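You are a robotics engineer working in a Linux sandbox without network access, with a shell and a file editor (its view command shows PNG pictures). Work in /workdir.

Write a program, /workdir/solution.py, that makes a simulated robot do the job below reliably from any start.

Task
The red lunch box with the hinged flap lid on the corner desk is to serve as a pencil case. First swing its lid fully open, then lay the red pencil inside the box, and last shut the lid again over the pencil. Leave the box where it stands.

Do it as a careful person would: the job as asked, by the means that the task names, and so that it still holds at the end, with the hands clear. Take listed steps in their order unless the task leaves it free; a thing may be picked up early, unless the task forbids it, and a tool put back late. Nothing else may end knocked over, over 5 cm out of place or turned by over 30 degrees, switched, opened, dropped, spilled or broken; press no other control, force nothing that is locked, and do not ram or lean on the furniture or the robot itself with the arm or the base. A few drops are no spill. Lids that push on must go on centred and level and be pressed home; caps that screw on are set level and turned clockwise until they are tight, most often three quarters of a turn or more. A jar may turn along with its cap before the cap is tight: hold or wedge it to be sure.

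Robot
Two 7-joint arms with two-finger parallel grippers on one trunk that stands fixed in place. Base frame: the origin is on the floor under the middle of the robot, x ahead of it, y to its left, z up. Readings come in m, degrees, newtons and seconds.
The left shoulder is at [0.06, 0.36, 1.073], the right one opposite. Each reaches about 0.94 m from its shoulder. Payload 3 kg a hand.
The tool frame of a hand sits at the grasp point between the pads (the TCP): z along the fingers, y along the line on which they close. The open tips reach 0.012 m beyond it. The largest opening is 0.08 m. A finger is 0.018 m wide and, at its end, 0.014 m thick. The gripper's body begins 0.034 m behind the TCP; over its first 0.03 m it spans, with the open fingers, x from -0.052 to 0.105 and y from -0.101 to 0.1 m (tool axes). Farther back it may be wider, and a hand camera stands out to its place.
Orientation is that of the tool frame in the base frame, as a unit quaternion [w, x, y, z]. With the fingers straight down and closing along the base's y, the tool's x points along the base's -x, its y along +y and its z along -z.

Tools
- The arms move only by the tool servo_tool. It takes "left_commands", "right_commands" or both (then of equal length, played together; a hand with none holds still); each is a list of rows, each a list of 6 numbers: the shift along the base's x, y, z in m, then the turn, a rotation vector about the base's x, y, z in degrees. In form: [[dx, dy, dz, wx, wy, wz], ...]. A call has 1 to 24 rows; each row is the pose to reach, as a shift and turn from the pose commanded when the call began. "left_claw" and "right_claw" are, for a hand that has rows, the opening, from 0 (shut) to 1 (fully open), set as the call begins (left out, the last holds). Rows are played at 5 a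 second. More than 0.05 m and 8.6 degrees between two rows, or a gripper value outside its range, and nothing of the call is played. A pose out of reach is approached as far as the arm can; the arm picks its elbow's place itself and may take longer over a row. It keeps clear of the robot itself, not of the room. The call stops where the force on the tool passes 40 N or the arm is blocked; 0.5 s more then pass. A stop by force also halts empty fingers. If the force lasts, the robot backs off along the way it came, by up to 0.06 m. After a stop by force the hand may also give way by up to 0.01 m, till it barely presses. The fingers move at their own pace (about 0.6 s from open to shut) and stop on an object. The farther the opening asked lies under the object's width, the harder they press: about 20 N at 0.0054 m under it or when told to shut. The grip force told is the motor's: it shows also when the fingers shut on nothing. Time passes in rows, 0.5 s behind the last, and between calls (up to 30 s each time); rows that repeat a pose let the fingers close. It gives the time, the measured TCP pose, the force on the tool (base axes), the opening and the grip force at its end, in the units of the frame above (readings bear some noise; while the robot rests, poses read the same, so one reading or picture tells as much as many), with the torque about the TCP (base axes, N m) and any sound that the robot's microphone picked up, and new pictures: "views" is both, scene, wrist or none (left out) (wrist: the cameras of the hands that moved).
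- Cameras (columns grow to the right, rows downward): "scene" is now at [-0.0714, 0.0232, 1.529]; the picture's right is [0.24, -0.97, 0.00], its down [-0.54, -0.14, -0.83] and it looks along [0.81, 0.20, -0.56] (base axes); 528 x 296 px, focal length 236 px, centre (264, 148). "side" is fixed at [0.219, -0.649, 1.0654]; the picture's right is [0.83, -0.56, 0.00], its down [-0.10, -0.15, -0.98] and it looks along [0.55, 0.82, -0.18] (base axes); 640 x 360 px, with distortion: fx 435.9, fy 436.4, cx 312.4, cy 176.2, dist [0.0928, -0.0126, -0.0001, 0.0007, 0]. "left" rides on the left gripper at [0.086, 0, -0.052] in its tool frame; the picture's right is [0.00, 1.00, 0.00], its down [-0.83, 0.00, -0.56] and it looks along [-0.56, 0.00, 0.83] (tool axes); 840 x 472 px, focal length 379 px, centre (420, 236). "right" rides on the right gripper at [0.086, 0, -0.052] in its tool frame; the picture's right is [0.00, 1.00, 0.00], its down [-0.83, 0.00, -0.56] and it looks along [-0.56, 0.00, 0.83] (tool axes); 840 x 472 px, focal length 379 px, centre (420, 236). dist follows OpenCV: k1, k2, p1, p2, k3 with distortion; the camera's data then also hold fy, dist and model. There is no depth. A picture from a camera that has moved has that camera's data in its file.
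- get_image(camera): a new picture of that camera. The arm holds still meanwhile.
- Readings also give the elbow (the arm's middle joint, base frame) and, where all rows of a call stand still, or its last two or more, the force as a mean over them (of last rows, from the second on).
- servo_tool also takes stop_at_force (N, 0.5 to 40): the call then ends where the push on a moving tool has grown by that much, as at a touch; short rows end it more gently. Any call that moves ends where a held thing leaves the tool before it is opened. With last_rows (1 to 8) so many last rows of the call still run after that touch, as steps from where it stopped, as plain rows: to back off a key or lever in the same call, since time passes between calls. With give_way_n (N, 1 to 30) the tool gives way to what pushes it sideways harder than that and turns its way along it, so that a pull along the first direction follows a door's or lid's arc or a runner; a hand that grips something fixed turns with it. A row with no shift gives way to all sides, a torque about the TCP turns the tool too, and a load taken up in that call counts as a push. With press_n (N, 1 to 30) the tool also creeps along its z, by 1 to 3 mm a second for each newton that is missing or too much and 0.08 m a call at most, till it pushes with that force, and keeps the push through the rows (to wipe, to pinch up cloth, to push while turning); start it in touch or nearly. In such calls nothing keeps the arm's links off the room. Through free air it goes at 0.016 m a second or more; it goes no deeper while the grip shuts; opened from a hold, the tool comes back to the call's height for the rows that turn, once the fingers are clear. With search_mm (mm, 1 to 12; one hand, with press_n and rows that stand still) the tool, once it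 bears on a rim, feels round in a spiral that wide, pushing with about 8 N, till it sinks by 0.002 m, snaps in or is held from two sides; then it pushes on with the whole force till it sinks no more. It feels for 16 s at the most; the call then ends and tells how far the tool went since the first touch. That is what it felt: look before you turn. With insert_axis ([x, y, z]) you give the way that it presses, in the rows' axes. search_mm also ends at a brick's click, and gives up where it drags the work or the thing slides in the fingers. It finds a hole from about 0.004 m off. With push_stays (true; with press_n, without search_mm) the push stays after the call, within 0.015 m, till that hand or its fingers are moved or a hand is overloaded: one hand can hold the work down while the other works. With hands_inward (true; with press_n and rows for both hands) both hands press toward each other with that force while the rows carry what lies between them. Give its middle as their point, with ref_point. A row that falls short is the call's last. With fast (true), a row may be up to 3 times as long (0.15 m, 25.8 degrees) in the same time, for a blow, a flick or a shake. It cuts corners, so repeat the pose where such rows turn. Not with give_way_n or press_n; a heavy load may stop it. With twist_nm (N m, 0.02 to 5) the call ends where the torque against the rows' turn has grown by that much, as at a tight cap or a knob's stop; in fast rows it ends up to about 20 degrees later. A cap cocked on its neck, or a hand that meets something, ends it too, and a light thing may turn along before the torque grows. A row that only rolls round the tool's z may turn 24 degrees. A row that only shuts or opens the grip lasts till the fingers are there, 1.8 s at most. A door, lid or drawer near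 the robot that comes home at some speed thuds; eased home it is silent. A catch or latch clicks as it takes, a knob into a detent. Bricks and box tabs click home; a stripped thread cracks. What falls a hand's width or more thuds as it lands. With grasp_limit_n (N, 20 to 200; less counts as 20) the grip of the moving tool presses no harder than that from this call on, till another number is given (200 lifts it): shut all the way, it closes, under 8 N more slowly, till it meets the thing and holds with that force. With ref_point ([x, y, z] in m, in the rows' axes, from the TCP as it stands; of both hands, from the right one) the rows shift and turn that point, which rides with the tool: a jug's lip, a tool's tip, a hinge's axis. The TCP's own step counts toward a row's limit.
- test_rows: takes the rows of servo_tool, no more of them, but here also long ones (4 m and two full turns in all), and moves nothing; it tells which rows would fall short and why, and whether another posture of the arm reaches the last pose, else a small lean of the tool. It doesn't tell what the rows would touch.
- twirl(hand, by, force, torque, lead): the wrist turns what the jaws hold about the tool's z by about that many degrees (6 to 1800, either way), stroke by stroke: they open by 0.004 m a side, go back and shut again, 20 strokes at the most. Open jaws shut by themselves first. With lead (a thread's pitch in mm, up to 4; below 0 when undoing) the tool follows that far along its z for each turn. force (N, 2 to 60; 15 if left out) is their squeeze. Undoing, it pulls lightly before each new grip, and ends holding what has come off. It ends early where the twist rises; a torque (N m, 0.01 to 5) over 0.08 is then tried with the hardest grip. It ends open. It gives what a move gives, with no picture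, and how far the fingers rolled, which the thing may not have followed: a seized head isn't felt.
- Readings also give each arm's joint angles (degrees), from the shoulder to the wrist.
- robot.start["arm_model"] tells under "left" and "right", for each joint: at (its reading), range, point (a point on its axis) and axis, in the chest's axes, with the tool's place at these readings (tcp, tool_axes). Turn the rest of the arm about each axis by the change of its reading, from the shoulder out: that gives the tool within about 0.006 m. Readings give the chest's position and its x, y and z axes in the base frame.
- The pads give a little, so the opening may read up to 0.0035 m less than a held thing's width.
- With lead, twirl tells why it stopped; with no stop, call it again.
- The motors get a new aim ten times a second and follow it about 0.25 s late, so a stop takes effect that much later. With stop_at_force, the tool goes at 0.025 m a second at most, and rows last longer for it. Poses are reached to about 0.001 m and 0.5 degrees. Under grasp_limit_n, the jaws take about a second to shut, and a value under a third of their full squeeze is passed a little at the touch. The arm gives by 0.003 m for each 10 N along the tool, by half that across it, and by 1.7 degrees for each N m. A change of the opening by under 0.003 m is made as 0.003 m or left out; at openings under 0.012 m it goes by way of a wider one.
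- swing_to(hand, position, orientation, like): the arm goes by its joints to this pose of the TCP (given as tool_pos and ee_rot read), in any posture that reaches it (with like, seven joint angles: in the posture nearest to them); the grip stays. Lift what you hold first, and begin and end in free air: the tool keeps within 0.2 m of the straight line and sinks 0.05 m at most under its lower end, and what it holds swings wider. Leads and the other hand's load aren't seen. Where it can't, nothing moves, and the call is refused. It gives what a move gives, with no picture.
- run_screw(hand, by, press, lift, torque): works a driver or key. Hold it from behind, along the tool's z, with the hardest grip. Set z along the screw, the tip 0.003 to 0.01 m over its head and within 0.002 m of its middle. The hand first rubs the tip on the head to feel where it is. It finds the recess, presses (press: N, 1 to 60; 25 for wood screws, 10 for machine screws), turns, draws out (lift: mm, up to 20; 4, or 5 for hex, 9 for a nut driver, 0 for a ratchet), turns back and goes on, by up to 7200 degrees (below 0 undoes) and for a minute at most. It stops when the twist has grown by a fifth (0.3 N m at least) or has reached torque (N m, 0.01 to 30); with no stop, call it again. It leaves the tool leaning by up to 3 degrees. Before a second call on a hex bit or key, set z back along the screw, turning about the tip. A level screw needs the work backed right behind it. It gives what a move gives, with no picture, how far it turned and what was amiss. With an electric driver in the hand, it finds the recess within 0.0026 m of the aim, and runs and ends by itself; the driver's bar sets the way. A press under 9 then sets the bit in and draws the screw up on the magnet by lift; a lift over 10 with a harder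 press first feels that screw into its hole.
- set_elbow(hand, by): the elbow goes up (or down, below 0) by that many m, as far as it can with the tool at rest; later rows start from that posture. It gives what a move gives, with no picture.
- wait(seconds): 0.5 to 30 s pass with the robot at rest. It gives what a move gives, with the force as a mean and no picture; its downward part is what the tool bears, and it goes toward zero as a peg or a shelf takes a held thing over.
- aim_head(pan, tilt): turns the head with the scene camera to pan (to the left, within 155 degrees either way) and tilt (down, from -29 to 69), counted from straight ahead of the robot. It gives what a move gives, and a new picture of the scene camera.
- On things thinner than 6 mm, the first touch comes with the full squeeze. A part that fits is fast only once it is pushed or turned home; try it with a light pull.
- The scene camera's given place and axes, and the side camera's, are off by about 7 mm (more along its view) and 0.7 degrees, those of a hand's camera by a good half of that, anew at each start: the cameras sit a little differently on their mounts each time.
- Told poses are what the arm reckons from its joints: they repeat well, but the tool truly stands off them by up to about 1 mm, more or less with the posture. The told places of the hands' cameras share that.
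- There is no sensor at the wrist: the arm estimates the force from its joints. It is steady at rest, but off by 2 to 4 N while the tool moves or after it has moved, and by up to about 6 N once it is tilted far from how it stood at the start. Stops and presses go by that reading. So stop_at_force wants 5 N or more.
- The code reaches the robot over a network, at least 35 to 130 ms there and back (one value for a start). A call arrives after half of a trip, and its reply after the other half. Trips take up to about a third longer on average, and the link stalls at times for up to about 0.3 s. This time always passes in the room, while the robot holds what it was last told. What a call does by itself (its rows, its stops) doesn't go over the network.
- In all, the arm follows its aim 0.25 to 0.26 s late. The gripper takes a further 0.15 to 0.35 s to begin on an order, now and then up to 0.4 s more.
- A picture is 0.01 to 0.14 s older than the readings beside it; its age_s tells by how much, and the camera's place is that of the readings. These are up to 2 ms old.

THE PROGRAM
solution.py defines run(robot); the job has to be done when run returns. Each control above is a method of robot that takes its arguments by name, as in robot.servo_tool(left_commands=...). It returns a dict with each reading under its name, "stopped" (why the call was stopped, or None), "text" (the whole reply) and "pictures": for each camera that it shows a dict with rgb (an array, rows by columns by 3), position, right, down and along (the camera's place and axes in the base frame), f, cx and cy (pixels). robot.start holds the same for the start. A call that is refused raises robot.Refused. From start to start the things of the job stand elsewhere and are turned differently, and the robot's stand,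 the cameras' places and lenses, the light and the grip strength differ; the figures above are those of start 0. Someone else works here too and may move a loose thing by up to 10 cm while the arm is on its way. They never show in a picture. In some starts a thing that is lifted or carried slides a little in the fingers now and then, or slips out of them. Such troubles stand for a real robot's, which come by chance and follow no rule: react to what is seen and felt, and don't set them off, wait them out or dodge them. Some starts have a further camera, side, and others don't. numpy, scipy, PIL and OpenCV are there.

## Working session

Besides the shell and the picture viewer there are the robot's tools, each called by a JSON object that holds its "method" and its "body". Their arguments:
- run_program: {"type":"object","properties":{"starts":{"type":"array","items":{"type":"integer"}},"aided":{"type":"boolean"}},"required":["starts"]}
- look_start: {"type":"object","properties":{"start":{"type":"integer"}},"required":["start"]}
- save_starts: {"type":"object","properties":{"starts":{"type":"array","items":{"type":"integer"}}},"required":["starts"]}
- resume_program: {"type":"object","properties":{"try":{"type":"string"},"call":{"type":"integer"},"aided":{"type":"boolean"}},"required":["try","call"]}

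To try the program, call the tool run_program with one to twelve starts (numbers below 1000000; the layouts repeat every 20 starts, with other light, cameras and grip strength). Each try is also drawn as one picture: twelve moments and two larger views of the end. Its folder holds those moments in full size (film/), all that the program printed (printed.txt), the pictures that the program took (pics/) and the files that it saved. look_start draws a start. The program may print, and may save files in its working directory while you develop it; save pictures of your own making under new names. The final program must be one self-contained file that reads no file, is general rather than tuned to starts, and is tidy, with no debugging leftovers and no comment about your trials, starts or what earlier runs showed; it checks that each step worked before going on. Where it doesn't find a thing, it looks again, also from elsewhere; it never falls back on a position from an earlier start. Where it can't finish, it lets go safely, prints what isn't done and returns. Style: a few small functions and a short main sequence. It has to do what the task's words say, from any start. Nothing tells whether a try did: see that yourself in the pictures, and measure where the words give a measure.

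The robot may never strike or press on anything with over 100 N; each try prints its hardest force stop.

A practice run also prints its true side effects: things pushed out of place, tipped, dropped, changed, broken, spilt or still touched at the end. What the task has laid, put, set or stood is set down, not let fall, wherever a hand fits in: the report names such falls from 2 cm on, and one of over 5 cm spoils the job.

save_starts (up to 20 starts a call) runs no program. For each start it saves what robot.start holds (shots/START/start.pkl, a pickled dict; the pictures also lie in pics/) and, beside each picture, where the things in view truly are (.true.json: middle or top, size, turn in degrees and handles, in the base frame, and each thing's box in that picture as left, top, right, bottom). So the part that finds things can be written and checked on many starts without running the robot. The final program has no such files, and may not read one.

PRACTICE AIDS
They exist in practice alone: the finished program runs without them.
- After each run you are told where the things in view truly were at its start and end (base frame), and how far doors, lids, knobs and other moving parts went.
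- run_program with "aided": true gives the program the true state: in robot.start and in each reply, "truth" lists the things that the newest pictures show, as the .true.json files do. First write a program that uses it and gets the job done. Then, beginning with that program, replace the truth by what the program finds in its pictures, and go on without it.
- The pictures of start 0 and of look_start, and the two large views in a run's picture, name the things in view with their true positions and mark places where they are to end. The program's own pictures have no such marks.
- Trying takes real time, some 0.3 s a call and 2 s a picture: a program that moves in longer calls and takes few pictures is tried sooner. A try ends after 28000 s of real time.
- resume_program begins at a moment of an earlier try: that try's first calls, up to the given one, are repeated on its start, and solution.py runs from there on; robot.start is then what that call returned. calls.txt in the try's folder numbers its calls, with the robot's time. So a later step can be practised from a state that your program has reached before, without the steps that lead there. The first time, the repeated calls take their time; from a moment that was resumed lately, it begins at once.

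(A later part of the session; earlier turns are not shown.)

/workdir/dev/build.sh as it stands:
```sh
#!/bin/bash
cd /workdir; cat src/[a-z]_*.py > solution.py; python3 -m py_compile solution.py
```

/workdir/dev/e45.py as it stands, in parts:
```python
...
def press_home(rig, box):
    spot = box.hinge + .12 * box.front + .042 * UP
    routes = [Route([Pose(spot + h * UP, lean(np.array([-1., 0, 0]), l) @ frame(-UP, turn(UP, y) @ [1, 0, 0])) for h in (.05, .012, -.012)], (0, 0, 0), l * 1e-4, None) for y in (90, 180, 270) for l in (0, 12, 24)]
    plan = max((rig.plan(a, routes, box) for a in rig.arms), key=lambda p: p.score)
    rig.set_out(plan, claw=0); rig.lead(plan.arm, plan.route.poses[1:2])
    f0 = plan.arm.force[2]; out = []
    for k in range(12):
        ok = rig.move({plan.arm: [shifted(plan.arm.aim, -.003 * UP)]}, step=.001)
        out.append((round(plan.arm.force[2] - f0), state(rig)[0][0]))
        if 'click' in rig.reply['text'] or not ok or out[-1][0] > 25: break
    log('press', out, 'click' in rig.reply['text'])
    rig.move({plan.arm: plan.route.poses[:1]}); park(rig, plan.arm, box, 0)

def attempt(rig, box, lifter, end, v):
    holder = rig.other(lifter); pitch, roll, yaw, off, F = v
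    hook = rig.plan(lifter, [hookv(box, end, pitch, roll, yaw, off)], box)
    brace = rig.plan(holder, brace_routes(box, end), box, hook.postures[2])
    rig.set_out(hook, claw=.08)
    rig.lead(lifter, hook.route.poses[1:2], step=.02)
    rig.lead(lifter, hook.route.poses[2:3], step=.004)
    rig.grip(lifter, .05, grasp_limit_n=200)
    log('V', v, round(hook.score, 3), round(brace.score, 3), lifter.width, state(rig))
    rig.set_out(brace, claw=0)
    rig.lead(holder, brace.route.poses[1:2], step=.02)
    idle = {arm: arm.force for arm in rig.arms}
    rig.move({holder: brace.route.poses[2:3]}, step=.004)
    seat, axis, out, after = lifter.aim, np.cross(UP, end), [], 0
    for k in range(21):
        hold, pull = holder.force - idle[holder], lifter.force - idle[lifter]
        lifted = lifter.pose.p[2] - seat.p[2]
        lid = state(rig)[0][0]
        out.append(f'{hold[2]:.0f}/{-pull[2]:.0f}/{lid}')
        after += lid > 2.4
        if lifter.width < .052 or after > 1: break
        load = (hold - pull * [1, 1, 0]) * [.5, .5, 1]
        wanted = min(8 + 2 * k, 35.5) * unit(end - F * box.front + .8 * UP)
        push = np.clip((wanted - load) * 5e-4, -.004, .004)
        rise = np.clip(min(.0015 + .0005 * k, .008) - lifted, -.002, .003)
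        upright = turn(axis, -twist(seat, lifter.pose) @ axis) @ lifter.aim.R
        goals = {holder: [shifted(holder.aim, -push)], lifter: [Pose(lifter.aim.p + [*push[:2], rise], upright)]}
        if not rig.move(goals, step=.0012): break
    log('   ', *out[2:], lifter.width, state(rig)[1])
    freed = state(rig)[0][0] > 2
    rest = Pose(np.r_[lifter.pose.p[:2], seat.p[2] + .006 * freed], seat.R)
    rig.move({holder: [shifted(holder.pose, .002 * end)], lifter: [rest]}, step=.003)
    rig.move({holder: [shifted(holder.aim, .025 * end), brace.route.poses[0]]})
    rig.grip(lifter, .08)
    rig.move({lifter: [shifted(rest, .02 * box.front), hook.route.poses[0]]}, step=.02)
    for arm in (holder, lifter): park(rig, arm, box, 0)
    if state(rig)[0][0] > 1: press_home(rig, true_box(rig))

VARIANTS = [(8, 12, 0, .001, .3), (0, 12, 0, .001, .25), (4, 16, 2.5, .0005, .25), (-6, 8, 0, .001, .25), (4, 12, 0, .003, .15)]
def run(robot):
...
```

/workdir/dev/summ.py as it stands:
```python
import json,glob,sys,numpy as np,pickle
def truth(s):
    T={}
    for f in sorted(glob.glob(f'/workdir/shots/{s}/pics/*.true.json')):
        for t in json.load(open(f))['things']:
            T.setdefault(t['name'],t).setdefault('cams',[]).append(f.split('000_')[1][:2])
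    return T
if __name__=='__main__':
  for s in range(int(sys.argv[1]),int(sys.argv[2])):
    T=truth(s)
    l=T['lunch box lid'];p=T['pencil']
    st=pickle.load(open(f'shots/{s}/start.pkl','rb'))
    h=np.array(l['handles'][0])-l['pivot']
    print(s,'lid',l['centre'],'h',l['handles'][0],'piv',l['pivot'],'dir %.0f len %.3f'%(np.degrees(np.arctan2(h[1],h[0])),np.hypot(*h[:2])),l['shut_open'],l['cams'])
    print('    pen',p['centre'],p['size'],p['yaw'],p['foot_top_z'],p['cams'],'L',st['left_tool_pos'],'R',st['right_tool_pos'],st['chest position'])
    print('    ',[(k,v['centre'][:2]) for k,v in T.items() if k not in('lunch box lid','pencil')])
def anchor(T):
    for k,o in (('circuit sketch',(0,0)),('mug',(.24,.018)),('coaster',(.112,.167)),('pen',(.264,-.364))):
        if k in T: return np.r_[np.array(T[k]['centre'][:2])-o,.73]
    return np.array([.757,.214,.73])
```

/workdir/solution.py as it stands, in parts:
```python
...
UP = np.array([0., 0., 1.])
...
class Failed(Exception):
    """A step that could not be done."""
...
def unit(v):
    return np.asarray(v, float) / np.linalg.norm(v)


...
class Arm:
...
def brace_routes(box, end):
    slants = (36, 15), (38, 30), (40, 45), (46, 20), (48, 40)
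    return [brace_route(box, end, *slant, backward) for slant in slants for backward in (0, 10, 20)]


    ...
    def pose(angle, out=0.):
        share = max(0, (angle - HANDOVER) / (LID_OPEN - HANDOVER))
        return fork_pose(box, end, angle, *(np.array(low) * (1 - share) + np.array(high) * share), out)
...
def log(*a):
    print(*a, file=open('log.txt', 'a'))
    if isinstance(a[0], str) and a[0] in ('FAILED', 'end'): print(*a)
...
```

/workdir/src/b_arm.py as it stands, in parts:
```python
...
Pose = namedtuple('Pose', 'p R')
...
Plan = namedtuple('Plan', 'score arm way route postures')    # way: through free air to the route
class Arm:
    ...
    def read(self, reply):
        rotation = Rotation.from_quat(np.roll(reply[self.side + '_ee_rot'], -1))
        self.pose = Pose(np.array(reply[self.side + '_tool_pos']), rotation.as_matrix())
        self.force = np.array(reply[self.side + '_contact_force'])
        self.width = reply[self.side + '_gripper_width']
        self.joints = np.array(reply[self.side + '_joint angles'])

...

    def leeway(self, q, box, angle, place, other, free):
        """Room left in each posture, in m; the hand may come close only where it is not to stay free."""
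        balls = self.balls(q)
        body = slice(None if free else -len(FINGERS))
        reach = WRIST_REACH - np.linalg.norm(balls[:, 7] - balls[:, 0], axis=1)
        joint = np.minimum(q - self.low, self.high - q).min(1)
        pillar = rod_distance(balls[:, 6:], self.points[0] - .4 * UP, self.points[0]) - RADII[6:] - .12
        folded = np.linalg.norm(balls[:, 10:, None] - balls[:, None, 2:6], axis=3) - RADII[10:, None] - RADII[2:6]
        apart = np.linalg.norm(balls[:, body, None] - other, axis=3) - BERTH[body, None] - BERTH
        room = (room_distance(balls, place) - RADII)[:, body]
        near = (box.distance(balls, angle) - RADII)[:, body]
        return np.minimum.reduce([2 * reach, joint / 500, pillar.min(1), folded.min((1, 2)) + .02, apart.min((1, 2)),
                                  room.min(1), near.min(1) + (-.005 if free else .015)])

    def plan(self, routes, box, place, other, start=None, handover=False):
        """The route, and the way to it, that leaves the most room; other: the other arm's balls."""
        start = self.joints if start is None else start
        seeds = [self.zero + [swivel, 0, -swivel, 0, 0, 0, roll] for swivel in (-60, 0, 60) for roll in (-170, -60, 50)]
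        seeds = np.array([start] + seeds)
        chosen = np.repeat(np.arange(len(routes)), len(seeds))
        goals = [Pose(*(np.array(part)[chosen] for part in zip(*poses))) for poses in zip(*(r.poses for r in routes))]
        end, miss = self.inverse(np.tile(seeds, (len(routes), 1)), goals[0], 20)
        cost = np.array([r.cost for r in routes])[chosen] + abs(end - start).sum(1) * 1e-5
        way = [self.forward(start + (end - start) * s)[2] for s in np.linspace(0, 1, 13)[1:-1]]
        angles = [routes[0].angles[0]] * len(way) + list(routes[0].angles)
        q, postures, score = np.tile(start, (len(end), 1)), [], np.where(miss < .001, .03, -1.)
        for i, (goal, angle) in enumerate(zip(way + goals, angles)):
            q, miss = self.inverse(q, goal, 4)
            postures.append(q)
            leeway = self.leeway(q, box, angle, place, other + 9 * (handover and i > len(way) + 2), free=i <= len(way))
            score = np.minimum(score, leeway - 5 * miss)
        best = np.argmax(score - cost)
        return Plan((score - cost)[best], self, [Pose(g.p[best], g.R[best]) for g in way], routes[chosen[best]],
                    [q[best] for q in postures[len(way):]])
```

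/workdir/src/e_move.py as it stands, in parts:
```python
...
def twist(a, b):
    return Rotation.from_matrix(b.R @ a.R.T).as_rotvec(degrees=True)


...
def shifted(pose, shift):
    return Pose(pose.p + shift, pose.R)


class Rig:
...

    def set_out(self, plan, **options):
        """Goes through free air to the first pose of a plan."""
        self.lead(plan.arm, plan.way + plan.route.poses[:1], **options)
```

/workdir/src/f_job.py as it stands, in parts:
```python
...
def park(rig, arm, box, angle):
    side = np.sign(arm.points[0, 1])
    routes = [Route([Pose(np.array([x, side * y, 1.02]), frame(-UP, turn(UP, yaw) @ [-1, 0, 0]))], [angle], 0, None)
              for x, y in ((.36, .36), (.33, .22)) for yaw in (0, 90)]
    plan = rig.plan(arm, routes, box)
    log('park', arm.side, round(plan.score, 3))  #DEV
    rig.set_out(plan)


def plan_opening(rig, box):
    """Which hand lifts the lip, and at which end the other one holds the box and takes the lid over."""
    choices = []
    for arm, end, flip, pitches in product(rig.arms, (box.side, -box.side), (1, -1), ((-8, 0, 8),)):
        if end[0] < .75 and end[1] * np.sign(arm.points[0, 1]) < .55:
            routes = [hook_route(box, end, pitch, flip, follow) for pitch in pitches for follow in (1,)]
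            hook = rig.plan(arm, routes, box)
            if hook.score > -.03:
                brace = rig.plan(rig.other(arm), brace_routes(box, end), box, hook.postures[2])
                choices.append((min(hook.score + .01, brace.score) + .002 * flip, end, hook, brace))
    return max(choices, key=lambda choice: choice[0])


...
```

{"method": "run_program", "body": {"starts": [31,24,33,27,29], "aided": true}}

```text
start 31: the program ran to its end; ended at 83 s after 41 calls; force stops 0; side effects: lunch box lid is still touched; picture: runs/060_start31/film.png
truly, at the start (base frame, m): lunch box lid middle [0.677, -0.123, 0.797], turned to -0.0 degrees (shut 0.0, open 105.0); pencil middle [0.76, 0.134, 0.734], turned 123.0 degrees; circuit sketch middle [0.657, 0.114, 0.73], its own corners [[0.549, 0.132, 0.73], [0.631, 0.008, 0.73], [0.764, 0.096, 0.73], [0.683, 0.22, 0.73]], 100% lying open; memory card box middle [0.769, 0.281, 0.741], turned 20.0 degrees; lunch box middle [0.677, -0.12, 0.752], turned 6.0 degrees; coaster middle [0.769, 0.281, 0.732], turned 0.0 degrees
truly, at the end (base frame, m): lunch box lid middle [0.669, -0.124, 0.801], turned to -0.0 degrees (shut 0.0, open 105.0); pencil middle [0.76, 0.134, 0.734], turned 123.0 degrees; lunch box middle [0.667, -0.121, 0.755], turned 4.0 degrees; timing sketch middle [0.711, -0.117, 0.73], its own corners [[0.689, -0.269, 0.73], [0.839, -0.201, 0.73], [0.732, 0.035, 0.73], [0.582, -0.032, 0.731]], 100% lying open; pen middle [0.921, -0.25, 0.734], turned 0.0 degrees; circuit sketch middle [0.657, 0.114, 0.73], its own corners [[0.549, 0.132, 0.73], [0.631, 0.008, 0.73], [0.764, 0.096, 0.73], [0.683, 0.22, 0.73]], 100% lying open; fleece wrap middle [0.82, -0.511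, 0.79], its own corners [[1.117, -0.591, 0.765], [0.635, -0.237, 0.658], [0.74, -0.498, 0.42], [1.018, -0.633, 0.594]], 17% lying open; test wire middle [0.884, 0.134, 0.731]; mug middle [0.897, 0.132, 0.773], turned 170.0 degrees; mug cover middle [0.915, 0.129, 0.834], turned 0.0 degrees; office chair seat middle [0.965, -0.426, 0.556], turned to -0.0 degrees (shut 0.0, open 360.0)
truly, parts that move: lunch box lid turns from 0 (shut) to 105 (open) degrees: -0 at the start, -0 to 0.2 on the way, -0 at the end; office chair seat turns from 0 (shut) to 360 (open) degrees: -0 at the start, -0 to -0 on the way, -0 at the end
FAILED the left hand was stopped on its way
end ((-0.0, [0.663, -0.05, 0.779]), (4.0, 2))

start 24: the program ran to its end; ended at 238 s after 106 calls; force stops 3, the hardest at 40 N; side effects: none; picture: runs/060_start24/film.png
truly, at the start (base frame, m): lunch box lid middle [0.786, -0.193, 0.797], turned to -0.0 degrees (shut 0.0, open 105.0); pencil middle [0.761, 0.075, 0.734], turned 92.0 degrees; circuit sketch middle [0.707, 0.064, 0.73], its own corners [[0.599, 0.082, 0.73], [0.681, -0.042, 0.73], [0.814, 0.046, 0.73], [0.733, 0.17, 0.731]], 100% lying open; memory card box middle [0.819, 0.231, 0.741], turned 20.0 degrees
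truly, at the end (base frame, m): lunch box lid middle [0.813, -0.167, 0.797], turned to -0.0 degrees (shut 0.0, open 105.0); pencil middle [0.761, 0.075, 0.734], turned 92.0 degrees; timing sketch middle [0.768, -0.166, 0.73], its own corners [[0.746, -0.319, 0.73], [0.896, -0.251, 0.73], [0.789, -0.014, 0.73], [0.639, -0.082, 0.731]], 100% lying open; lunch box middle [0.816, -0.167, 0.752], turned -91.0 degrees; circuit sketch middle [0.707, 0.064, 0.73], its own corners [[0.599, 0.082, 0.73], [0.681, -0.042, 0.73], [0.814, 0.046, 0.73], [0.733, 0.17, 0.731]], 100% lying open; pen middle [0.971, -0.3, 0.734], turned 0.0 degrees; test wire middle [0.934, 0.084, 0.731]; mug middle [0.947, 0.082, 0.773], turned 170.0 degrees; mug cover middle [0.965, 0.079, 0.834], turned 0.0 degrees; fleece wrap middle [0.87, -0.561, 0.79], its own corners [[1.167, -0.641, 0.765], [0.685, -0.287, 0.658], [0.789, -0.547, 0.42], [1.068, -0.683, 0.594]], 17% lying open; memory card box middle [0.819, 0.231, 0.741], turned 20.0 degrees; coaster middle [0.819, 0.231, 0.732], turned 0.0 degrees
truly, parts that move: lunch box lid turns from 0 (shut) to 105 (open) degrees: -0 at the start, -0 to 5.1 on the way, -0 at the end
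FAILED the left hand was stopped on its way
end ((-0.0, [0.887, -0.169, 0.775]), (-91.0, 0))

start 33: the program ran to its end; ended at 136 s after 66 calls; force stops 3, the hardest at 40 N; side effects: lunch box lid is still touched; picture: runs/060_start33/film.png
truly, at the start (base frame, m): lunch box lid middle [0.771, -0.162, 0.797], turned to -0.0 degrees (shut 0.0, open 105.0); pencil middle [0.767, 0.085, 0.734], turned -50.0 degrees; circuit sketch middle [0.707, 0.064, 0.73], its own corners [[0.599, 0.082, 0.73], [0.681, -0.042, 0.73], [0.814, 0.046, 0.73], [0.733, 0.17, 0.731]], 100% lying open; memory card box middle [0.819, 0.231, 0.741], turned 20.0 degrees; coaster middle [0.819, 0.231, 0.732], turned 0.0 degrees
truly, at the end (base frame, m): lunch box lid middle [0.772, -0.163, 0.798], turned to -0.0 degrees (shut 0.0, open 105.0); pencil middle [0.767, 0.085, 0.734], turned -50.0 degrees; timing sketch middle [0.764, -0.167, 0.73], its own corners [[0.744, -0.319, 0.73], [0.894, -0.249, 0.73], [0.783, -0.014, 0.73], [0.634, -0.084, 0.731]], 100% lying open; lunch box middle [0.772, -0.161, 0.753], turned -13.0 degrees; pen middle [0.971, -0.3, 0.734], turned 0.0 degrees; circuit sketch middle [0.707, 0.064, 0.73], its own corners [[0.599, 0.082, 0.73], [0.681, -0.042, 0.73], [0.814, 0.046, 0.73], [0.733, 0.17, 0.731]], 100% lying open; fleece wrap middle [0.87, -0.561, 0.79], its own corners [[1.167, -0.641, 0.765], [0.685, -0.287, 0.658], [0.79, -0.547, 0.42], [1.068, -0.683, 0.594]], 17% lying open; test wire middle [0.934, 0.084, 0.731]; mug middle [0.947, 0.082, 0.773], turned 170.0 degrees; mug cover middle [0.965, 0.079, 0.834], turned 0.0 degrees; office chair seat middle [1.015, -0.476, 0.556], turned to -0.0 degrees (shut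 0.0, open 360.0); memory card box middle [0.819, 0.231, 0.741], turned 20.0 degrees; coaster middle [0.819, 0.231, 0.732], turned 0.0 degrees
truly, parts that move: lunch box lid turns from 0 (shut) to 105 (open) degrees: -0 at the start, -0 to 3.3 on the way, -0 at the end; office chair seat turns from 0 (shut) to 360 (open) degrees: -0 at the start, -0 to -0 on the way, -0 at the end
FAILED the left hand was stopped on its way
end ((-0.0, [0.788, -0.091, 0.775]), (-13.0, 1))

start 27: the program ran to its end; ended at 270 s after 129 calls; force stops 2, the hardest at 40 N; side effects: none; picture: runs/060_start27/film.png
truly, at the start (base frame, m): lunch box lid middle [0.715, -0.085, 0.797], turned to -0.0 degrees (shut 0.0, open 105.0); pencil middle [0.77, 0.171, 0.734], turned 103.0 degrees; circuit sketch middle [0.707, 0.164, 0.73], its own corners [[0.599, 0.182, 0.73], [0.681, 0.058, 0.73], [0.814, 0.146, 0.73], [0.733, 0.27, 0.731]], 100% lying open; lunch box middle [0.715, -0.088, 0.752], turned 173.0 degrees
truly, at the end (base frame, m): lunch box lid middle [0.718, -0.084, 0.797], turned to -0.0 degrees (shut 0.0, open 105.0); pencil middle [0.77, 0.171, 0.734], turned 103.0 degrees
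truly, parts that move: lunch box lid turns from 0 (shut) to 105 (open) degrees: -0 at the start, -0 to 5.8 on the way, -0 at the end
end ((-0.0, [0.723, -0.158, 0.775]), None)

start 29: the program ran to its end; ended at 234 s after 108 calls; force stops 3, the hardest at 40 N; side effects: none; picture: runs/060_start29/film.png
truly, at the start (base frame, m): lunch box lid middle [0.697, -0.043, 0.797], turned to -0.0 degrees (shut 0.0, open 105.0); pencil middle [0.679, 0.222, 0.734], turned 59.0 degrees; circuit sketch middle [0.657, 0.214, 0.73], its own corners [[0.549, 0.232, 0.73], [0.631, 0.108, 0.73], [0.764, 0.196, 0.73], [0.683, 0.32, 0.731]], 100% lying open; mug cover middle [0.915, 0.229, 0.834], turned 0.0 degrees
truly, at the end (base frame, m): lunch box lid middle [0.71, -0.064, 0.797], turned to -0.0 degrees (shut 0.0, open 105.0); pencil middle [0.679, 0.222, 0.734], turned 59.0 degrees; timing sketch middle [0.716, -0.025, 0.73], its own corners [[0.698, -0.178, 0.73], [0.847, -0.107, 0.73], [0.735, 0.128, 0.73], [0.586, 0.057, 0.731]], 100% lying open; lunch box middle [0.712, -0.065, 0.752], turned -119.0 degrees; circuit sketch middle [0.657, 0.214, 0.73], its own corners [[0.549, 0.232, 0.73], [0.631, 0.108, 0.73], [0.764, 0.196, 0.73], [0.683, 0.32, 0.731]], 100% lying open; pen middle [0.921, -0.15, 0.734], turned 0.0 degrees; test wire middle [0.884, 0.234, 0.731]; mug middle [0.897, 0.232, 0.773], turned 170.0 degrees; fleece wrap middle [0.82, -0.412, 0.79], its own corners [[1.117, -0.491, 0.765], [0.635, -0.137, 0.658], [0.74, -0.398, 0.42], [1.018, -0.533, 0.594]], 17% lying open; mug cover middle [0.915, 0.229, 0.834], turned 0.0 degrees; memory card box middle [0.769, 0.381, 0.741], turned 20.0 degrees; coaster middle [0.769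, 0.381, 0.732], turned 0.0 degrees
truly, parts that move: lunch box lid turns from 0 (shut) to 105 (open) degrees: -0 at the start, -0 to 5.6 on the way, -0 at the end
FAILED the right hand was stopped on its way
end ((-0.0, [0.774, -0.099, 0.775]), (-119.0, 0))
```

```bash
cd /workdir; for d in runs/060*; do echo == $d; grep -v park $d/log.txt | cut -c1-230 | sed 's/(the readings.*//'; done
```

```text
== runs/060_start24
V (8, 12, 0, 0.001, 0.3) 0.011 0.019 0.059 ((-0.0, [0.858, -0.175, 0.776]), (-77.0, 1))
    5/7/0.0 5/8/0.1 6/10/0.1 9/12/0.1 9/13/0.5 10/14/0.6 12/15/0.6 12/14/1.0 9/13/3.4 13/11/3.6 0.0584 (-78.0, 0)
   !! stopped in row 4 (right hand): the force on the tool passed its limit at 40 N 
press [(0, 2.6), (3, 2.6), (6, 2.1), (7, 1.7), (8, -0.0), (2, -0.0)] False
V (0, 12, 0, 0.001, 0.25) 0.008 0.017 0.0584 ((-0.0, [0.868, -0.169, 0.776]), (-78.0, 1))
    6/5/0.0 7/8/0.1 9/12/0.1 9/14/0.2 5/6/3.8 8/5/3.7 0.0568 (-79.0, 1)
   !! stopped in row 4 (right hand): the force on the tool passed its limit at 40 N 
press [(0, 2.6), (2, 2.6), (5, 2.1), (9, 1.6), (2, -0.0)] False
V (4, 16, 2.5, 0.0005, 0.25) 0.012 0.014 0.0556 ((-0.0, [0.87, -0.162, 0.779]), (-78.0, 2))
    7/1/-0.0 8/3/-0.0 8/5/-0.0 10/8/0.1 10/8/0.1 11/12/0.1 4/5/4.5 2/6/5.1 0.0556 (-79.0, 0)
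   !! stopped in row 3 (right hand): the force on the tool passed its limit at 40 N 
press [(3, 2.6), (2, 2.6), (4, 2.1), (9, 1.7), (3, -0.0)] True
V (-6, 8, 0, 0.001, 0.25) 0.009 0.014 0.0602 ((0.0, [0.879, -0.159, 0.775]), (-80.0, 0))
   !! stopped in row 4 (right hand): the held thing left the tool; the commanded pose is now the measured one []
FAILED the left hand was stopped on its way
end ((-0.0, [0.887, -0.169, 0.775]), (-91.0, 0))
== runs/060_start27
V (8, 12, 0, 0.001, 0.3) 0.01 0.002 0.0589 ((-0.0, [0.707, -0.159, 0.775]), (174.0, 0))
    5/6/0.0 7/6/0.1 8/10/0.1 8/8/0.1 11/10/0.1 12/10/0.1 12/11/0.1 15/13/0.1 16/14/0.1 17/14/0.1 18/15/0.1 18/16/0.2 7/4/5.8 16/3/5.8 0.0595 (177.0, 0)
press [(-2, 2.6), (1, 2.5), (6, 2.2), (9, 2.0), (13, 1.7), (10, -0.0)] True
V (0, 12, 0, 0.001, 0.25) 0.007 0.002 0.0583 ((-0.0, [0.711, -0.158, 0.775]), (176.0, 0))
   !! stopped in row 1 (left hand): the held thing left the tool; the commanded pose is now the measured one []
    7/6/0.0 8/8/0.1 10/9/0.1 11/10/0.1 11/10/0.1 12/10/0.1 13/12/0.1 15/12/0.1 17/14/0.1 18/13/0.1 18/14/0.1 0.0508 (180.0, 7)
V (4, 16, 2.5, 0.0005, 0.25) 0.011 0.006 0.0556 ((-0.0, [0.714, -0.155, 0.778]), (-179.0, 2))
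   !! stopped in row 2 (right hand): the force on the tool passed its limit at 40 N 
    3/4/0.0 4/7/0.0 7/9/0.1 10/11/0.1 11/13/0.1 12/14/0.1 13/12/0.1 14/12/0.1 15/13/0.1 16/15/0.1 18/17/0.2 18/17/1.0 0.0549 (-178.0, 1)
   !! stopped in row 4 (left hand): the force on the tool passed its limit at 40 N 
press [(0, 2.6), (0, 2.6), (4, 2.3), (7, 2.1), (11, 1.9), (9, -0.0)] True
V (-6, 8, 0, 0.001, 0.25) 0.008 0.009 0.0499 ((-0.0, [0.719, -0.157, 0.775]), (-175.0, 0))
    0.0501 (-174.0, 0)
V (4, 12, 0, 0.003, 0.15) 0.011 0.014 0.0499 ((-0.0, [0.723, -0.158, 0.775]), (-176.0, 0))
    0.0499 (-176.0, 0)
end ((-0.0, [0.723, -0.158, 0.775]), None)
== runs/060_start29
V (8, 12, 0, 0.001, 0.3) 0.011 0.018 0.0588 ((-0.0, [0.75, -0.094, 0.776]), (-133.0, 1))
    5/4/-0.0 8/8/0.0 9/10/0.1 10/12/0.1 11/14/0.1 12/14/0.1 14/15/0.1 15/16/0.2 11/14/2.0 10/10/4.6 12/9/4.6 0.0574 (-132.0, 0)
   !! stopped in row 4 (left hand): the force on the tool passed its limit at 40 N 
press [(0, 2.6), (-1, 2.5), (4, 2.1), (8, 1.8), (1, -0.0)] True
V (0, 12, 0, 0.001, 0.25) 0.008 0.017 0.0584 ((-0.0, [0.753, -0.1, 0.777]), (-133.0, 1))
    5/5/0.0 7/8/0.0 8/10/0.1 11/12/0.1 11/15/0.1 12/16/0.1 13/16/0.1 5/7/5.5 7/5/5.6 0.0574 (-132.0, 0)
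   !! stopped in row 3 (left hand): the force on the tool passed its limit at 40 N 
press [(0, 2.6), (1, 2.6), (4, 2.3), (6, 2.0), (9, 1.7), (3, -0.0)] True
V (4, 16, 2.5, 0.0005, 0.25) 0.012 0.017 0.0539 ((-0.0, [0.755, -0.106, 0.781]), (-133.0, 3))
    6/2/-0.0 8/4/-0.0 7/8/0.1 6/11/0.1 7/12/0.1 11/14/0.1 14/15/0.2 11/13/0.8 10/11/4.0 15/10/4.1 0.0549 (-131.0, 1)
   !! stopped in row 6 (left hand): the held thing left the tool; the commanded pose is now the measured one []
   !! stopped in row 3 (left hand): the force on the tool passed its limit at 40 N 
press [(0, 2.6), (-1, 2.6), (3, 2.3), (6, 2.0), (9, 1.6), (3, -0.0)] True
V (-6, 8, 0, 0.001, 0.25) 0.009 0.017 0.0598 ((-0.0, [0.763, -0.104, 0.775]), (-129.0, 0))
   !! stopped in row 16 (left hand): the held thing left the tool; the commanded pose is now the measured one []
FAILED the right hand was stopped on its way
end ((-0.0, [0.774, -0.099, 0.775]), (-119.0, 0))
== runs/060_start31
V (8, 12, 0, 0.001, 0.3) 0.01 0.006 0.0577 ((-0.0, [0.669, -0.049, 0.778]), (5.0, 2))
    6/5/-0.0 7/5/0.0 9/8/0.0 10/12/0.1 11/14/0.1 11/16/0.1 13/17/0.1 15/19/0.1 16/20/0.1 17/21/0.1 19/23/0.1 21/25/0.2 21/26/0.2 21/25/0.2 21/26/0.2 22/25/0.2 22/24/0.2 21/24/0.2 21/24/0.2 0.0573 (4.0, 4)
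V (0, 12, 0, 0.001, 0.25) 0.008 -0.012 0.0569 ((-0.0, [0.663, -0.05, 0.778]), (4.0, 2))
   !! None ['left hand out of reach, approached as far as the arm can: row 20 (row 20: the arm would meet the other arm; short by 0.025 m and 5.0 degrees)']
FAILED the left hand was stopped on its way
end ((-0.0, [0.663, -0.05, 0.779]), (4.0, 2))
== runs/060_start33
V (8, 12, 0, 0.001, 0.3) 0.01 0.006 0.0602 ((-0.0, [0.784, -0.089, 0.775]), (-11.0, 0))
   !! stopped in row 2 (left hand): the force on the tool passed its limit at 40 N 
    6/5/0.1 7/8/0.1 8/8/0.1 10/10/0.1 10/10/0.2 12/11/0.2 13/12/0.3 14/12/0.3 13/11/0.6 14/11/1.1 17/12/1.1 19/12/1.1 20/13/1.2 21/13/1.2 21/13/1.2 0.0601 (-13.0, 3)
V (0, 12, 0, 0.001, 0.25) 0.008 0.006 0.0611 ((-0.0, [0.78, -0.09, 0.775]), (-12.0, 0))
   !! stopped in row 3 (left hand): the force on the tool passed its limit at 40 N 
    5/1/0.1 7/2/0.1 7/6/0.1 8/8/0.1 6/3/3.1 0.0598 (-13.0, 0)
   !! stopped in row 4 (right hand): the force on the tool passed its limit at 40 N 
press [(-1, 2.6), (-1, 2.6), (3, 2.1), (5, 1.7), (0, -0.0)] False
V (4, 16, 2.5, 0.0005, 0.25) 0.012 0.003 0.0586 ((-0.0, [0.789, -0.091, 0.775]), (-13.0, 0))
   !! None ['left hand out of reach, approached as far as the arm can: row 23 (row 23: the arm would meet the other arm; short by 0.02 m and 4.0 degrees)']
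FAILED the left hand was stopped on its way
end ((-0.0, [0.788, -0.091, 0.775]), (-13.0, 1))
```

```bash
cd /workdir; ls runs/060_start33 runs/060_start33/film | head -30; ls runs/0[0-2]*/pics -d | head -40; python3 dev/summ.py 2>/dev/null | head -5; cat dev/cam.py | head -30
```

```text
runs/060_start33:
calls.txt
film
film.png
log.txt
pics
printed.txt
solution.py

runs/060_start33/film:
00_0s.png
01_13s.png
02_28s.png
03_39s.png
04_53s.png
05_64s.png
06_74s.png
07_86s.png
08_100s.png
09_112s.png
10_127s.png
11_136s.png
import json,numpy as np
from PIL import Image
def load(f):
    f=f.replace('.png','')
    c={k:(np.array(v) if isinstance(v,list) else v) for k,v in json.load(open(f+'.json')).items()}
    c['rgb']=np.array(Image.open(f+'.png').convert('RGB')); return c
def proj(c,P):
    d=np.asarray(P)-c['position']; z=d@c['along']
    return np.stack([c['cx']+c['f']*(d@c['right'])/z,c['cy']+c['f']*(d@c['down'])/z],-1)
def ray(c,u,v): return c['along']+c['right']*(u-c['cx'])/c['f']+c['down']*(v-c['cy'])/c['f']ls: cannot access 'runs/0[0-2]*/pics': No such file or directory
```

View /workdir/runs/060_start33/film.png

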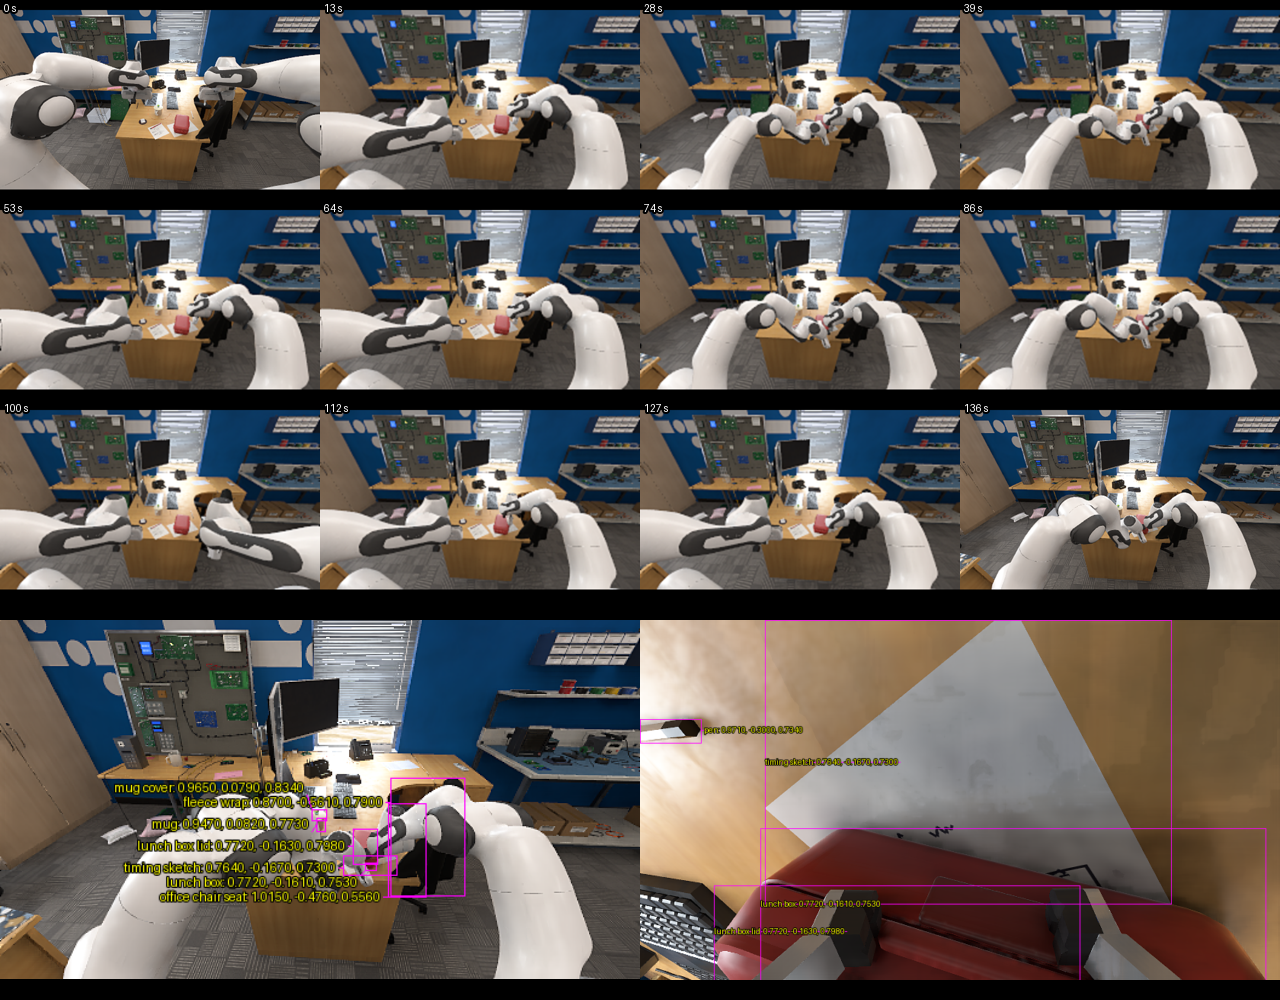

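```bash
cd /workdir; grep -l test_rows dev/*.py; grep -h -A3 test_rows dev/*.py | head -20; grep -rh "test_rows" runs/*/calls.txt | head -3; ls runs | head; tail -5 runs/060_start33/calls.txt | cut -c1-200
```

```text
dev/e1.py
    r = robot.test_rows(right_commands=[[0.2, 0, 0.1, 0, 0, 0], [0.6, 0, 0.1, 0, 0, 0]])
    print(r)
19 23.1 s test_rows
002_start19
003_start19
004_start19
005_start19
006_start19
007_start19
008_start19
009_start19
010_start19
011_start19
62 125.8 s servo_tool
63 127.3 s servo_tool
64 128.6 s servo_tool
65 130.4 s servo_tool
66 135.5 s servo_tool
```

```bash
cd /workdir; grep -l "test_rows" runs/*/calls.txt | head; grep -h -i "short\|reach" runs/001*/printed.txt runs/002*/printed.txt 2>/dev/null | cut -c1-600 | head -5; ls -d runs/001*
```

```text
runs/002_start19/calls.txt
right hand out of reach, approached as far as the arm can: row 7 (row 7: the arm is stretched; short by 0.04 m and 5.0 degrees)
{'stopped': None, 'text': 'right hand would fall short: row 2 (row 2: the arm is stretched; short by 0.168 m and 0.0 degrees; no clear posture reaches the last pose from here)', 'right hand would fall short': 'row 2 (row 2: the arm is stretched; short by 0.168 m and 0.0 degrees; no clear posture reaches the last pose from here)', 'truth': [{'name': 'lunch box lid', 'centre': [0.695, -0.105, 0.797], 'handles': [[0.626, -0.103, 0.781]], 'moves': 'turns', 'axis': [0.02, 1.0, 0.0], 'pivot': [0.769, -0.107, 0.775], 'now': -0.0, 'shut_open': [0.0, 105.0]}, {'name': 'pencil', 'centre': [0.551, 0.116,ls: cannot access 'runs/001*': No such file or directory
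```

```bash
cd /workdir; python3 - <<'E'
s=open('src/b_arm.py').read()
s=s.replace('''    def plan(self, routes, box, place, other, start=None, handover=False):
        """The route, and the way to it, that leaves the most room; other: the other arm's balls."""
        start = self.joints if start is None else start
''','''    def plans(self, routes, box, place, other):
        """The routes, each with a way to it, that leave the most room, best first; other: the other arm's balls."""
        start = self.joints
''')
s=s.replace("other + 9 * (handover and i > len(way) + 2), free","other, free")
a=s.index("        best = np.argmax(score - cost)")
s=s[:a]+'''        score = (score - cost).reshape(len(routes), len(seeds))
        picks = [i * len(seeds) + score[i].argmax() for i in np.argsort(-score.max(1))[:10]]
        return [Plan(score.flat[k], self, [Pose(g.p[k], g.R[k]) for g in way], routes[chosen[k]],
                     [q[k] for q in postures[len(way):]]) for k in picks]
'''
open('src/b_arm.py','w').write(s)
s=open('src/e_move.py').read()
a=s.index("    def plan(self"); b=s.index("    def set_out")
s=s[:a]+'''    def plans(self, arm, routes, box, other_joints=None):
        other = self.other(arm)
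        balls = other.balls((other.joints if other_joints is None else other_joints)[None])[0]
        return arm.plans(routes, box, self.corner, balls)

    def plan(self, arms, routes, box):
        """The roomiest plan for one of the arms that the robot itself finds within reach."""
        plans = sorted((plan for arm in arms for plan in self.plans(arm, routes, box)), key=lambda plan: -plan.score)
        for plan in plans:
            poses = plan.way[1::2] + plan.route.poses
            rows = [[*(pose.p - plan.arm.aim.p), *twist(plan.arm.aim, pose)] for pose in poses]
            text = self.robot.test_rows(**{plan.arm.side + '_commands': rows})['text']  #DEV
            if 'fall short' in text: log('   test', round(plan.score, 3), plan.route.note, text[:150])  #DEV
            if plan.score > -.02 and 'fall short' not in text:
                return plan
        raise Failed('no hand finds a way there')

'''+s[b:]
open('src/e_move.py','w').write(s)
s=open('src/f_job.py').read()
s=s.replace("plan = rig.plan(arm, routes, box)\n    log('park'","plan = rig.plan([arm], routes, box)\n    log('park'")
s=s.replace("hook = rig.plan(arm, routes, box)","hook = rig.plans(arm, routes, box)[0]").replace("brace = rig.plan(rig.other(arm), brace_routes(box, end), box, hook.postures[2])","brace = rig.plans(rig.other(arm), brace_routes(box, end), box, hook.postures[2])[0]")
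open('src/f_job.py','w').write(s)
s=open('dev/e45.py').read()
s=s.replace("plan = max((rig.plan(a, routes, box) for a in rig.arms), key=lambda p: p.score)","plan = rig.plan(rig.arms, routes, box)")
s=s.replace("pitch, roll, yaw, off, F = v","pitch, roll, yaw, off, F, du = v")
s=s.replace("hook = rig.plan(lifter, [hookv","hook = rig.plan([lifter], [hookv").replace("    brace = rig.plan(holder, brace_routes(box, end), box, hook.postures[2])\n","")
s=s.replace("    log('V', v,","    brace = rig.plan([holder], [r._replace(poses=[shifted(p, du * box.front - (.03 - np.sqrt(.03**2 - max(du - .002, 0)**2)) * end) for p in r.poses]) for r in brace_routes(box, end)], box)\n    log('V', v, brace.route.note,")
s=s.replace("out.append(f'{hold[2]:.0f}/{-pull[2]:.0f}/{lid}')","out.append(f'{hold @ end:.0f},{hold[2]:.0f}/{-pull[2]:.0f}/{lid}/{holder.pose.p[2] * 1e3 - 700:.0f}')")
s=s.replace("wanted = min(8 + 2 * k, 35.5) * unit(end - F * box.front + .8 * UP)","wanted = min(8 + 3 * k, 35.5) * unit(end - F * box.front + (.75 + .05 * max(0, k - 9)) * UP)")
s=s.replace("min(.0015 + .0005 * k, .008)","min(.0015 + .0005 * k, .011)").replace("log('   ', *out[2:]","log('   ', *out[5:]")
s=s.replace("VARIANTS = [(8, 12, 0, .001, .3), (0, 12, 0, .001, .25), (4, 16, 2.5, .0005, .25), (-6, 8, 0, .001, .25), (4, 12, 0, .003, .15)]","VARIANTS = [(1, 12, 0, .0005, .3, 0), (1, 12, 0, .0005, .24, .011)]")
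open('dev/e46.py','w').write(s)
E
bash dev/build.sh; cat dev/e46.py >> solution.py
```

```text
(no output)
```

{"method": "run_program", "body": {"starts": [31,11,1,17,27,4], "aided": true}}

```text
start 31: the program ran to its end; ended at 134 s after 82 calls; force stops 0; side effects: none; picture: runs/061_start31/film.png
truly, at the start (base frame, m): lunch box lid middle [0.677, -0.123, 0.797], turned to -0.0 degrees (shut 0.0, open 105.0); pencil middle [0.76, 0.134, 0.734], turned 123.0 degrees; circuit sketch middle [0.657, 0.114, 0.73], its own corners [[0.549, 0.132, 0.73], [0.631, 0.008, 0.73], [0.764, 0.096, 0.73], [0.683, 0.22, 0.73]], 100% lying open; memory card box middle [0.769, 0.281, 0.741], turned 20.0 degrees; lunch box middle [0.677, -0.12, 0.752], turned 6.0 degrees; coaster middle [0.769, 0.281, 0.732], turned 0.0 degrees
truly, at the end (base frame, m): lunch box lid middle [0.675, -0.102, 0.797], turned to -0.0 degrees (shut 0.0, open 105.0); pencil middle [0.76, 0.134, 0.734], turned 123.0 degrees; circuit sketch middle [0.657, 0.114, 0.73], its own corners [[0.549, 0.132, 0.73], [0.631, 0.008, 0.73], [0.764, 0.096, 0.73], [0.683, 0.22, 0.73]], 100% lying open
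truly, parts that move: lunch box lid turns from 0 (shut) to 105 (open) degrees: -0 at the start, -0 to 0.3 on the way, -0 at the end; office chair seat turns from 0 (shut) to 360 (open) degrees: -0 at the start, -0 to -0 on the way, -0 at the end
end ((-0.0, [0.689, -0.03, 0.775]), None)

start 11: the program ran to its end; ended at 70 s after 48 calls; force stops 1, the hardest at 40 N; side effects: lunch box lid is still touched; picture: runs/061_start11/film.png
truly, at the start (base frame, m): lunch box lid middle [0.677, -0.123, 0.797], turned to -0.0 degrees (shut 0.0, open 105.0); pencil middle [0.76, 0.134, 0.734], turned 123.0 degrees; circuit sketch middle [0.657, 0.114, 0.73], its own corners [[0.549, 0.132, 0.73], [0.631, 0.008, 0.73], [0.764, 0.096, 0.73], [0.683, 0.22, 0.73]], 100% lying open; fleece wrap middle [0.82, -0.511, 0.79], its own corners [[1.117, -0.591, 0.765], [0.635, -0.237, 0.658], [0.739, -0.497, 0.42], [1.018, -0.633, 0.594]], 17% lying open; memory card box middle [0.769, 0.281, 0.741], turned 20.0 degrees; lunch box middle [0.677, -0.12, 0.752], turned 6.0 degrees; coaster middle [0.769, 0.281, 0.732], turned 0.0 degrees
truly, at the end (base frame, m): lunch box lid middle [0.671, -0.123, 0.798], turned to -0.0 degrees (shut 0.0, open 105.0); pencil middle [0.76, 0.134, 0.734], turned 123.0 degrees; lunch box middle [0.67, -0.121, 0.752], turned 4.0 degrees; timing sketch middle [0.711, -0.118, 0.73], its own corners [[0.692, -0.27, 0.73], [0.841, -0.2, 0.73], [0.73, 0.035, 0.73], [0.581, -0.035, 0.731]], 100% lying open; pen middle [0.921, -0.25, 0.734], turned 0.0 degrees; circuit sketch middle [0.657, 0.114, 0.73], its own corners [[0.549, 0.132, 0.73], [0.631, 0.008, 0.73], [0.764, 0.096, 0.73], [0.683, 0.22, 0.73]], 100%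 lying open; fleece wrap middle [0.82, -0.511, 0.79], its own corners [[1.117, -0.591, 0.765], [0.635, -0.237, 0.658], [0.739, -0.499, 0.42], [1.018, -0.633, 0.594]], 17% lying open; test wire middle [0.884, 0.134, 0.731]; mug middle [0.897, 0.132, 0.773], turned 170.0 degrees; mug cover middle [0.915, 0.129, 0.834], turned 0.0 degrees; office chair seat middle [0.965, -0.426, 0.556], turned to -0.0 degrees (shut 0.0, open 360.0)
truly, parts that move: lunch box lid turns from 0 (shut) to 105 (open) degrees: -0 at the start, -0 to 0.1 on the way, -0 at the end; office chair seat turns from 0 (shut) to 360 (open) degrees: -0 at the start, -0 to -0 on the way, -0 at the end
FAILED no hand finds a way there
end ((-0.0, [0.666, -0.05, 0.775]), (4.0, 0))

start 1: the program ran to its end; ended at 64 s after 43 calls; force stops 1, the hardest at 40 N; side effects: lunch box lid is still touched; picture: runs/061_start1/film.png
truly, at the start (base frame, m): lunch box lid middle [0.865, -0.106, 0.797], turned to -0.0 degrees (shut 0.0, open 105.0); pencil middle [0.752, 0.128, 0.734], turned -142.0 degrees; circuit sketch middle [0.757, 0.114, 0.73], its own corners [[0.649, 0.132, 0.731], [0.731, 0.008, 0.73], [0.864, 0.096, 0.73], [0.783, 0.22, 0.731]], 100% lying open; memory card box middle [0.869, 0.281, 0.741], turned 20.0 degrees; coaster middle [0.869, 0.281, 0.732], turned 0.0 degrees
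truly, at the end (base frame, m): lunch box lid middle [0.859, -0.098, 0.8], turned to -0.0 degrees (shut 0.0, open 105.0); pencil middle [0.752, 0.128, 0.734], turned -142.0 degrees; timing sketch middle [0.812, -0.117, 0.73], its own corners [[0.791, -0.27, 0.73], [0.941, -0.201, 0.73], [0.833, 0.035, 0.73], [0.683, -0.033, 0.731]], 100% lying open; lunch box middle [0.858, -0.095, 0.755], turned -8.0 degrees; pen middle [1.021, -0.25, 0.734], turned 0.0 degrees; circuit sketch middle [0.757, 0.114, 0.73], its own corners [[0.649, 0.132, 0.731], [0.731, 0.008, 0.73], [0.864, 0.096, 0.73], [0.783, 0.22, 0.731]], 100% lying open; test wire middle [0.984, 0.134, 0.731]; fleece wrap middle [0.92, -0.511, 0.79], its own corners [[1.217, -0.591, 0.765], [0.735, -0.237, 0.658], [0.839, -0.497, 0.42], [1.118, -0.633, 0.594]], 17% lying open; mug middle [0.997, 0.132, 0.773], turned 170.0 degrees; mug cover middle [1.015, 0.129, 0.834], turned 0.0 degrees; office chair seat middle [1.065, -0.426, 0.556], turned to -0.0 degrees (shut 0.0, open 360.0)
truly, parts that move: lunch box lid turns from 0 (shut) to 105 (open) degrees: -0 at the start, -0 to -0 on the way, -0 at the end; office chair seat turns from 0 (shut) to 360 (open) degrees: -0 at the start, -0 to -0 on the way, -0 at the end
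FAILED no hand finds a way there
end ((-0.0, [0.868, -0.025, 0.778]), (-8.0, 2))

start 17: the program ran to its end; ended at 114 s after 63 calls; force stops 0; side effects: none; picture: runs/061_start17/film.png
truly, at the start (base frame, m): lunch box lid middle [0.837, -0.017, 0.797], turned to -0.0 degrees (shut 0.0, open 105.0); pencil middle [0.678, 0.291, 0.734], turned 18.0 degrees; circuit sketch middle [0.707, 0.214, 0.73], its own corners [[0.599, 0.232, 0.73], [0.681, 0.108, 0.73], [0.814, 0.196, 0.73], [0.733, 0.32, 0.73]], 100% lying open
truly, at the end (base frame, m): lunch box lid middle [0.847, -0.042, 0.797], turned to -0.0 degrees (shut 0.0, open 105.0); pencil middle [0.678, 0.291, 0.734], turned 18.0 degrees
truly, parts that move: lunch box lid turns from 0 (shut) to 105 (open) degrees: -0 at the start, -0 to 0.1 on the way, -0 at the end
end ((-0.0, [0.875, -0.11, 0.775]), None)

start 27: the program ran to its end; ended at 142 s after 82 calls; force stops 1, the hardest at 40 N; side effects: none; picture: runs/061_start27/film.png
truly, at the start (base frame, m): lunch box lid middle [0.715, -0.085, 0.797], turned to -0.0 degrees (shut 0.0, open 105.0); pencil middle [0.77, 0.171, 0.734], turned 103.0 degrees; circuit sketch middle [0.707, 0.164, 0.73], its own corners [[0.599, 0.182, 0.73], [0.681, 0.058, 0.73], [0.814, 0.146, 0.73], [0.733, 0.27, 0.731]], 100% lying open; lunch box middle [0.715, -0.088, 0.752], turned 173.0 degrees
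truly, at the end (base frame, m): lunch box lid middle [0.713, -0.085, 0.797], turned to -0.0 degrees (shut 0.0, open 105.0); pencil middle [0.77, 0.171, 0.734], turned 103.0 degrees
truly, parts that move: lunch box lid turns from 0 (shut) to 105 (open) degrees: -0 at the start, -0 to 4.3 on the way, -0 at the end
end ((-0.0, [0.711, -0.158, 0.775]), None)

start 4: the program ran to its end; ended at 142 s after 83 calls; force stops 1, the hardest at 40 N; side effects: none; picture: runs/061_start4/film.png
truly, at the start (base frame, m): lunch box lid middle [0.786, -0.193, 0.797], turned to -0.0 degrees (shut 0.0, open 105.0); pencil middle [0.761, 0.075, 0.734], turned 92.0 degrees; circuit sketch middle [0.707, 0.064, 0.73], its own corners [[0.599, 0.082, 0.73], [0.681, -0.042, 0.73], [0.814, 0.046, 0.73], [0.733, 0.17, 0.731]], 100% lying open; memory card box middle [0.819, 0.231, 0.741], turned 20.0 degrees
truly, at the end (base frame, m): lunch box lid middle [0.801, -0.175, 0.797], turned to -0.0 degrees (shut 0.0, open 105.0); pencil middle [0.761, 0.075, 0.734], turned 92.0 degrees
truly, parts that move: lunch box lid turns from 0 (shut) to 105 (open) degrees: -0 at the start, -0 to 5.7 on the way, -0 at the end
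end ((-0.0, [0.873, -0.16, 0.775]), None)
```

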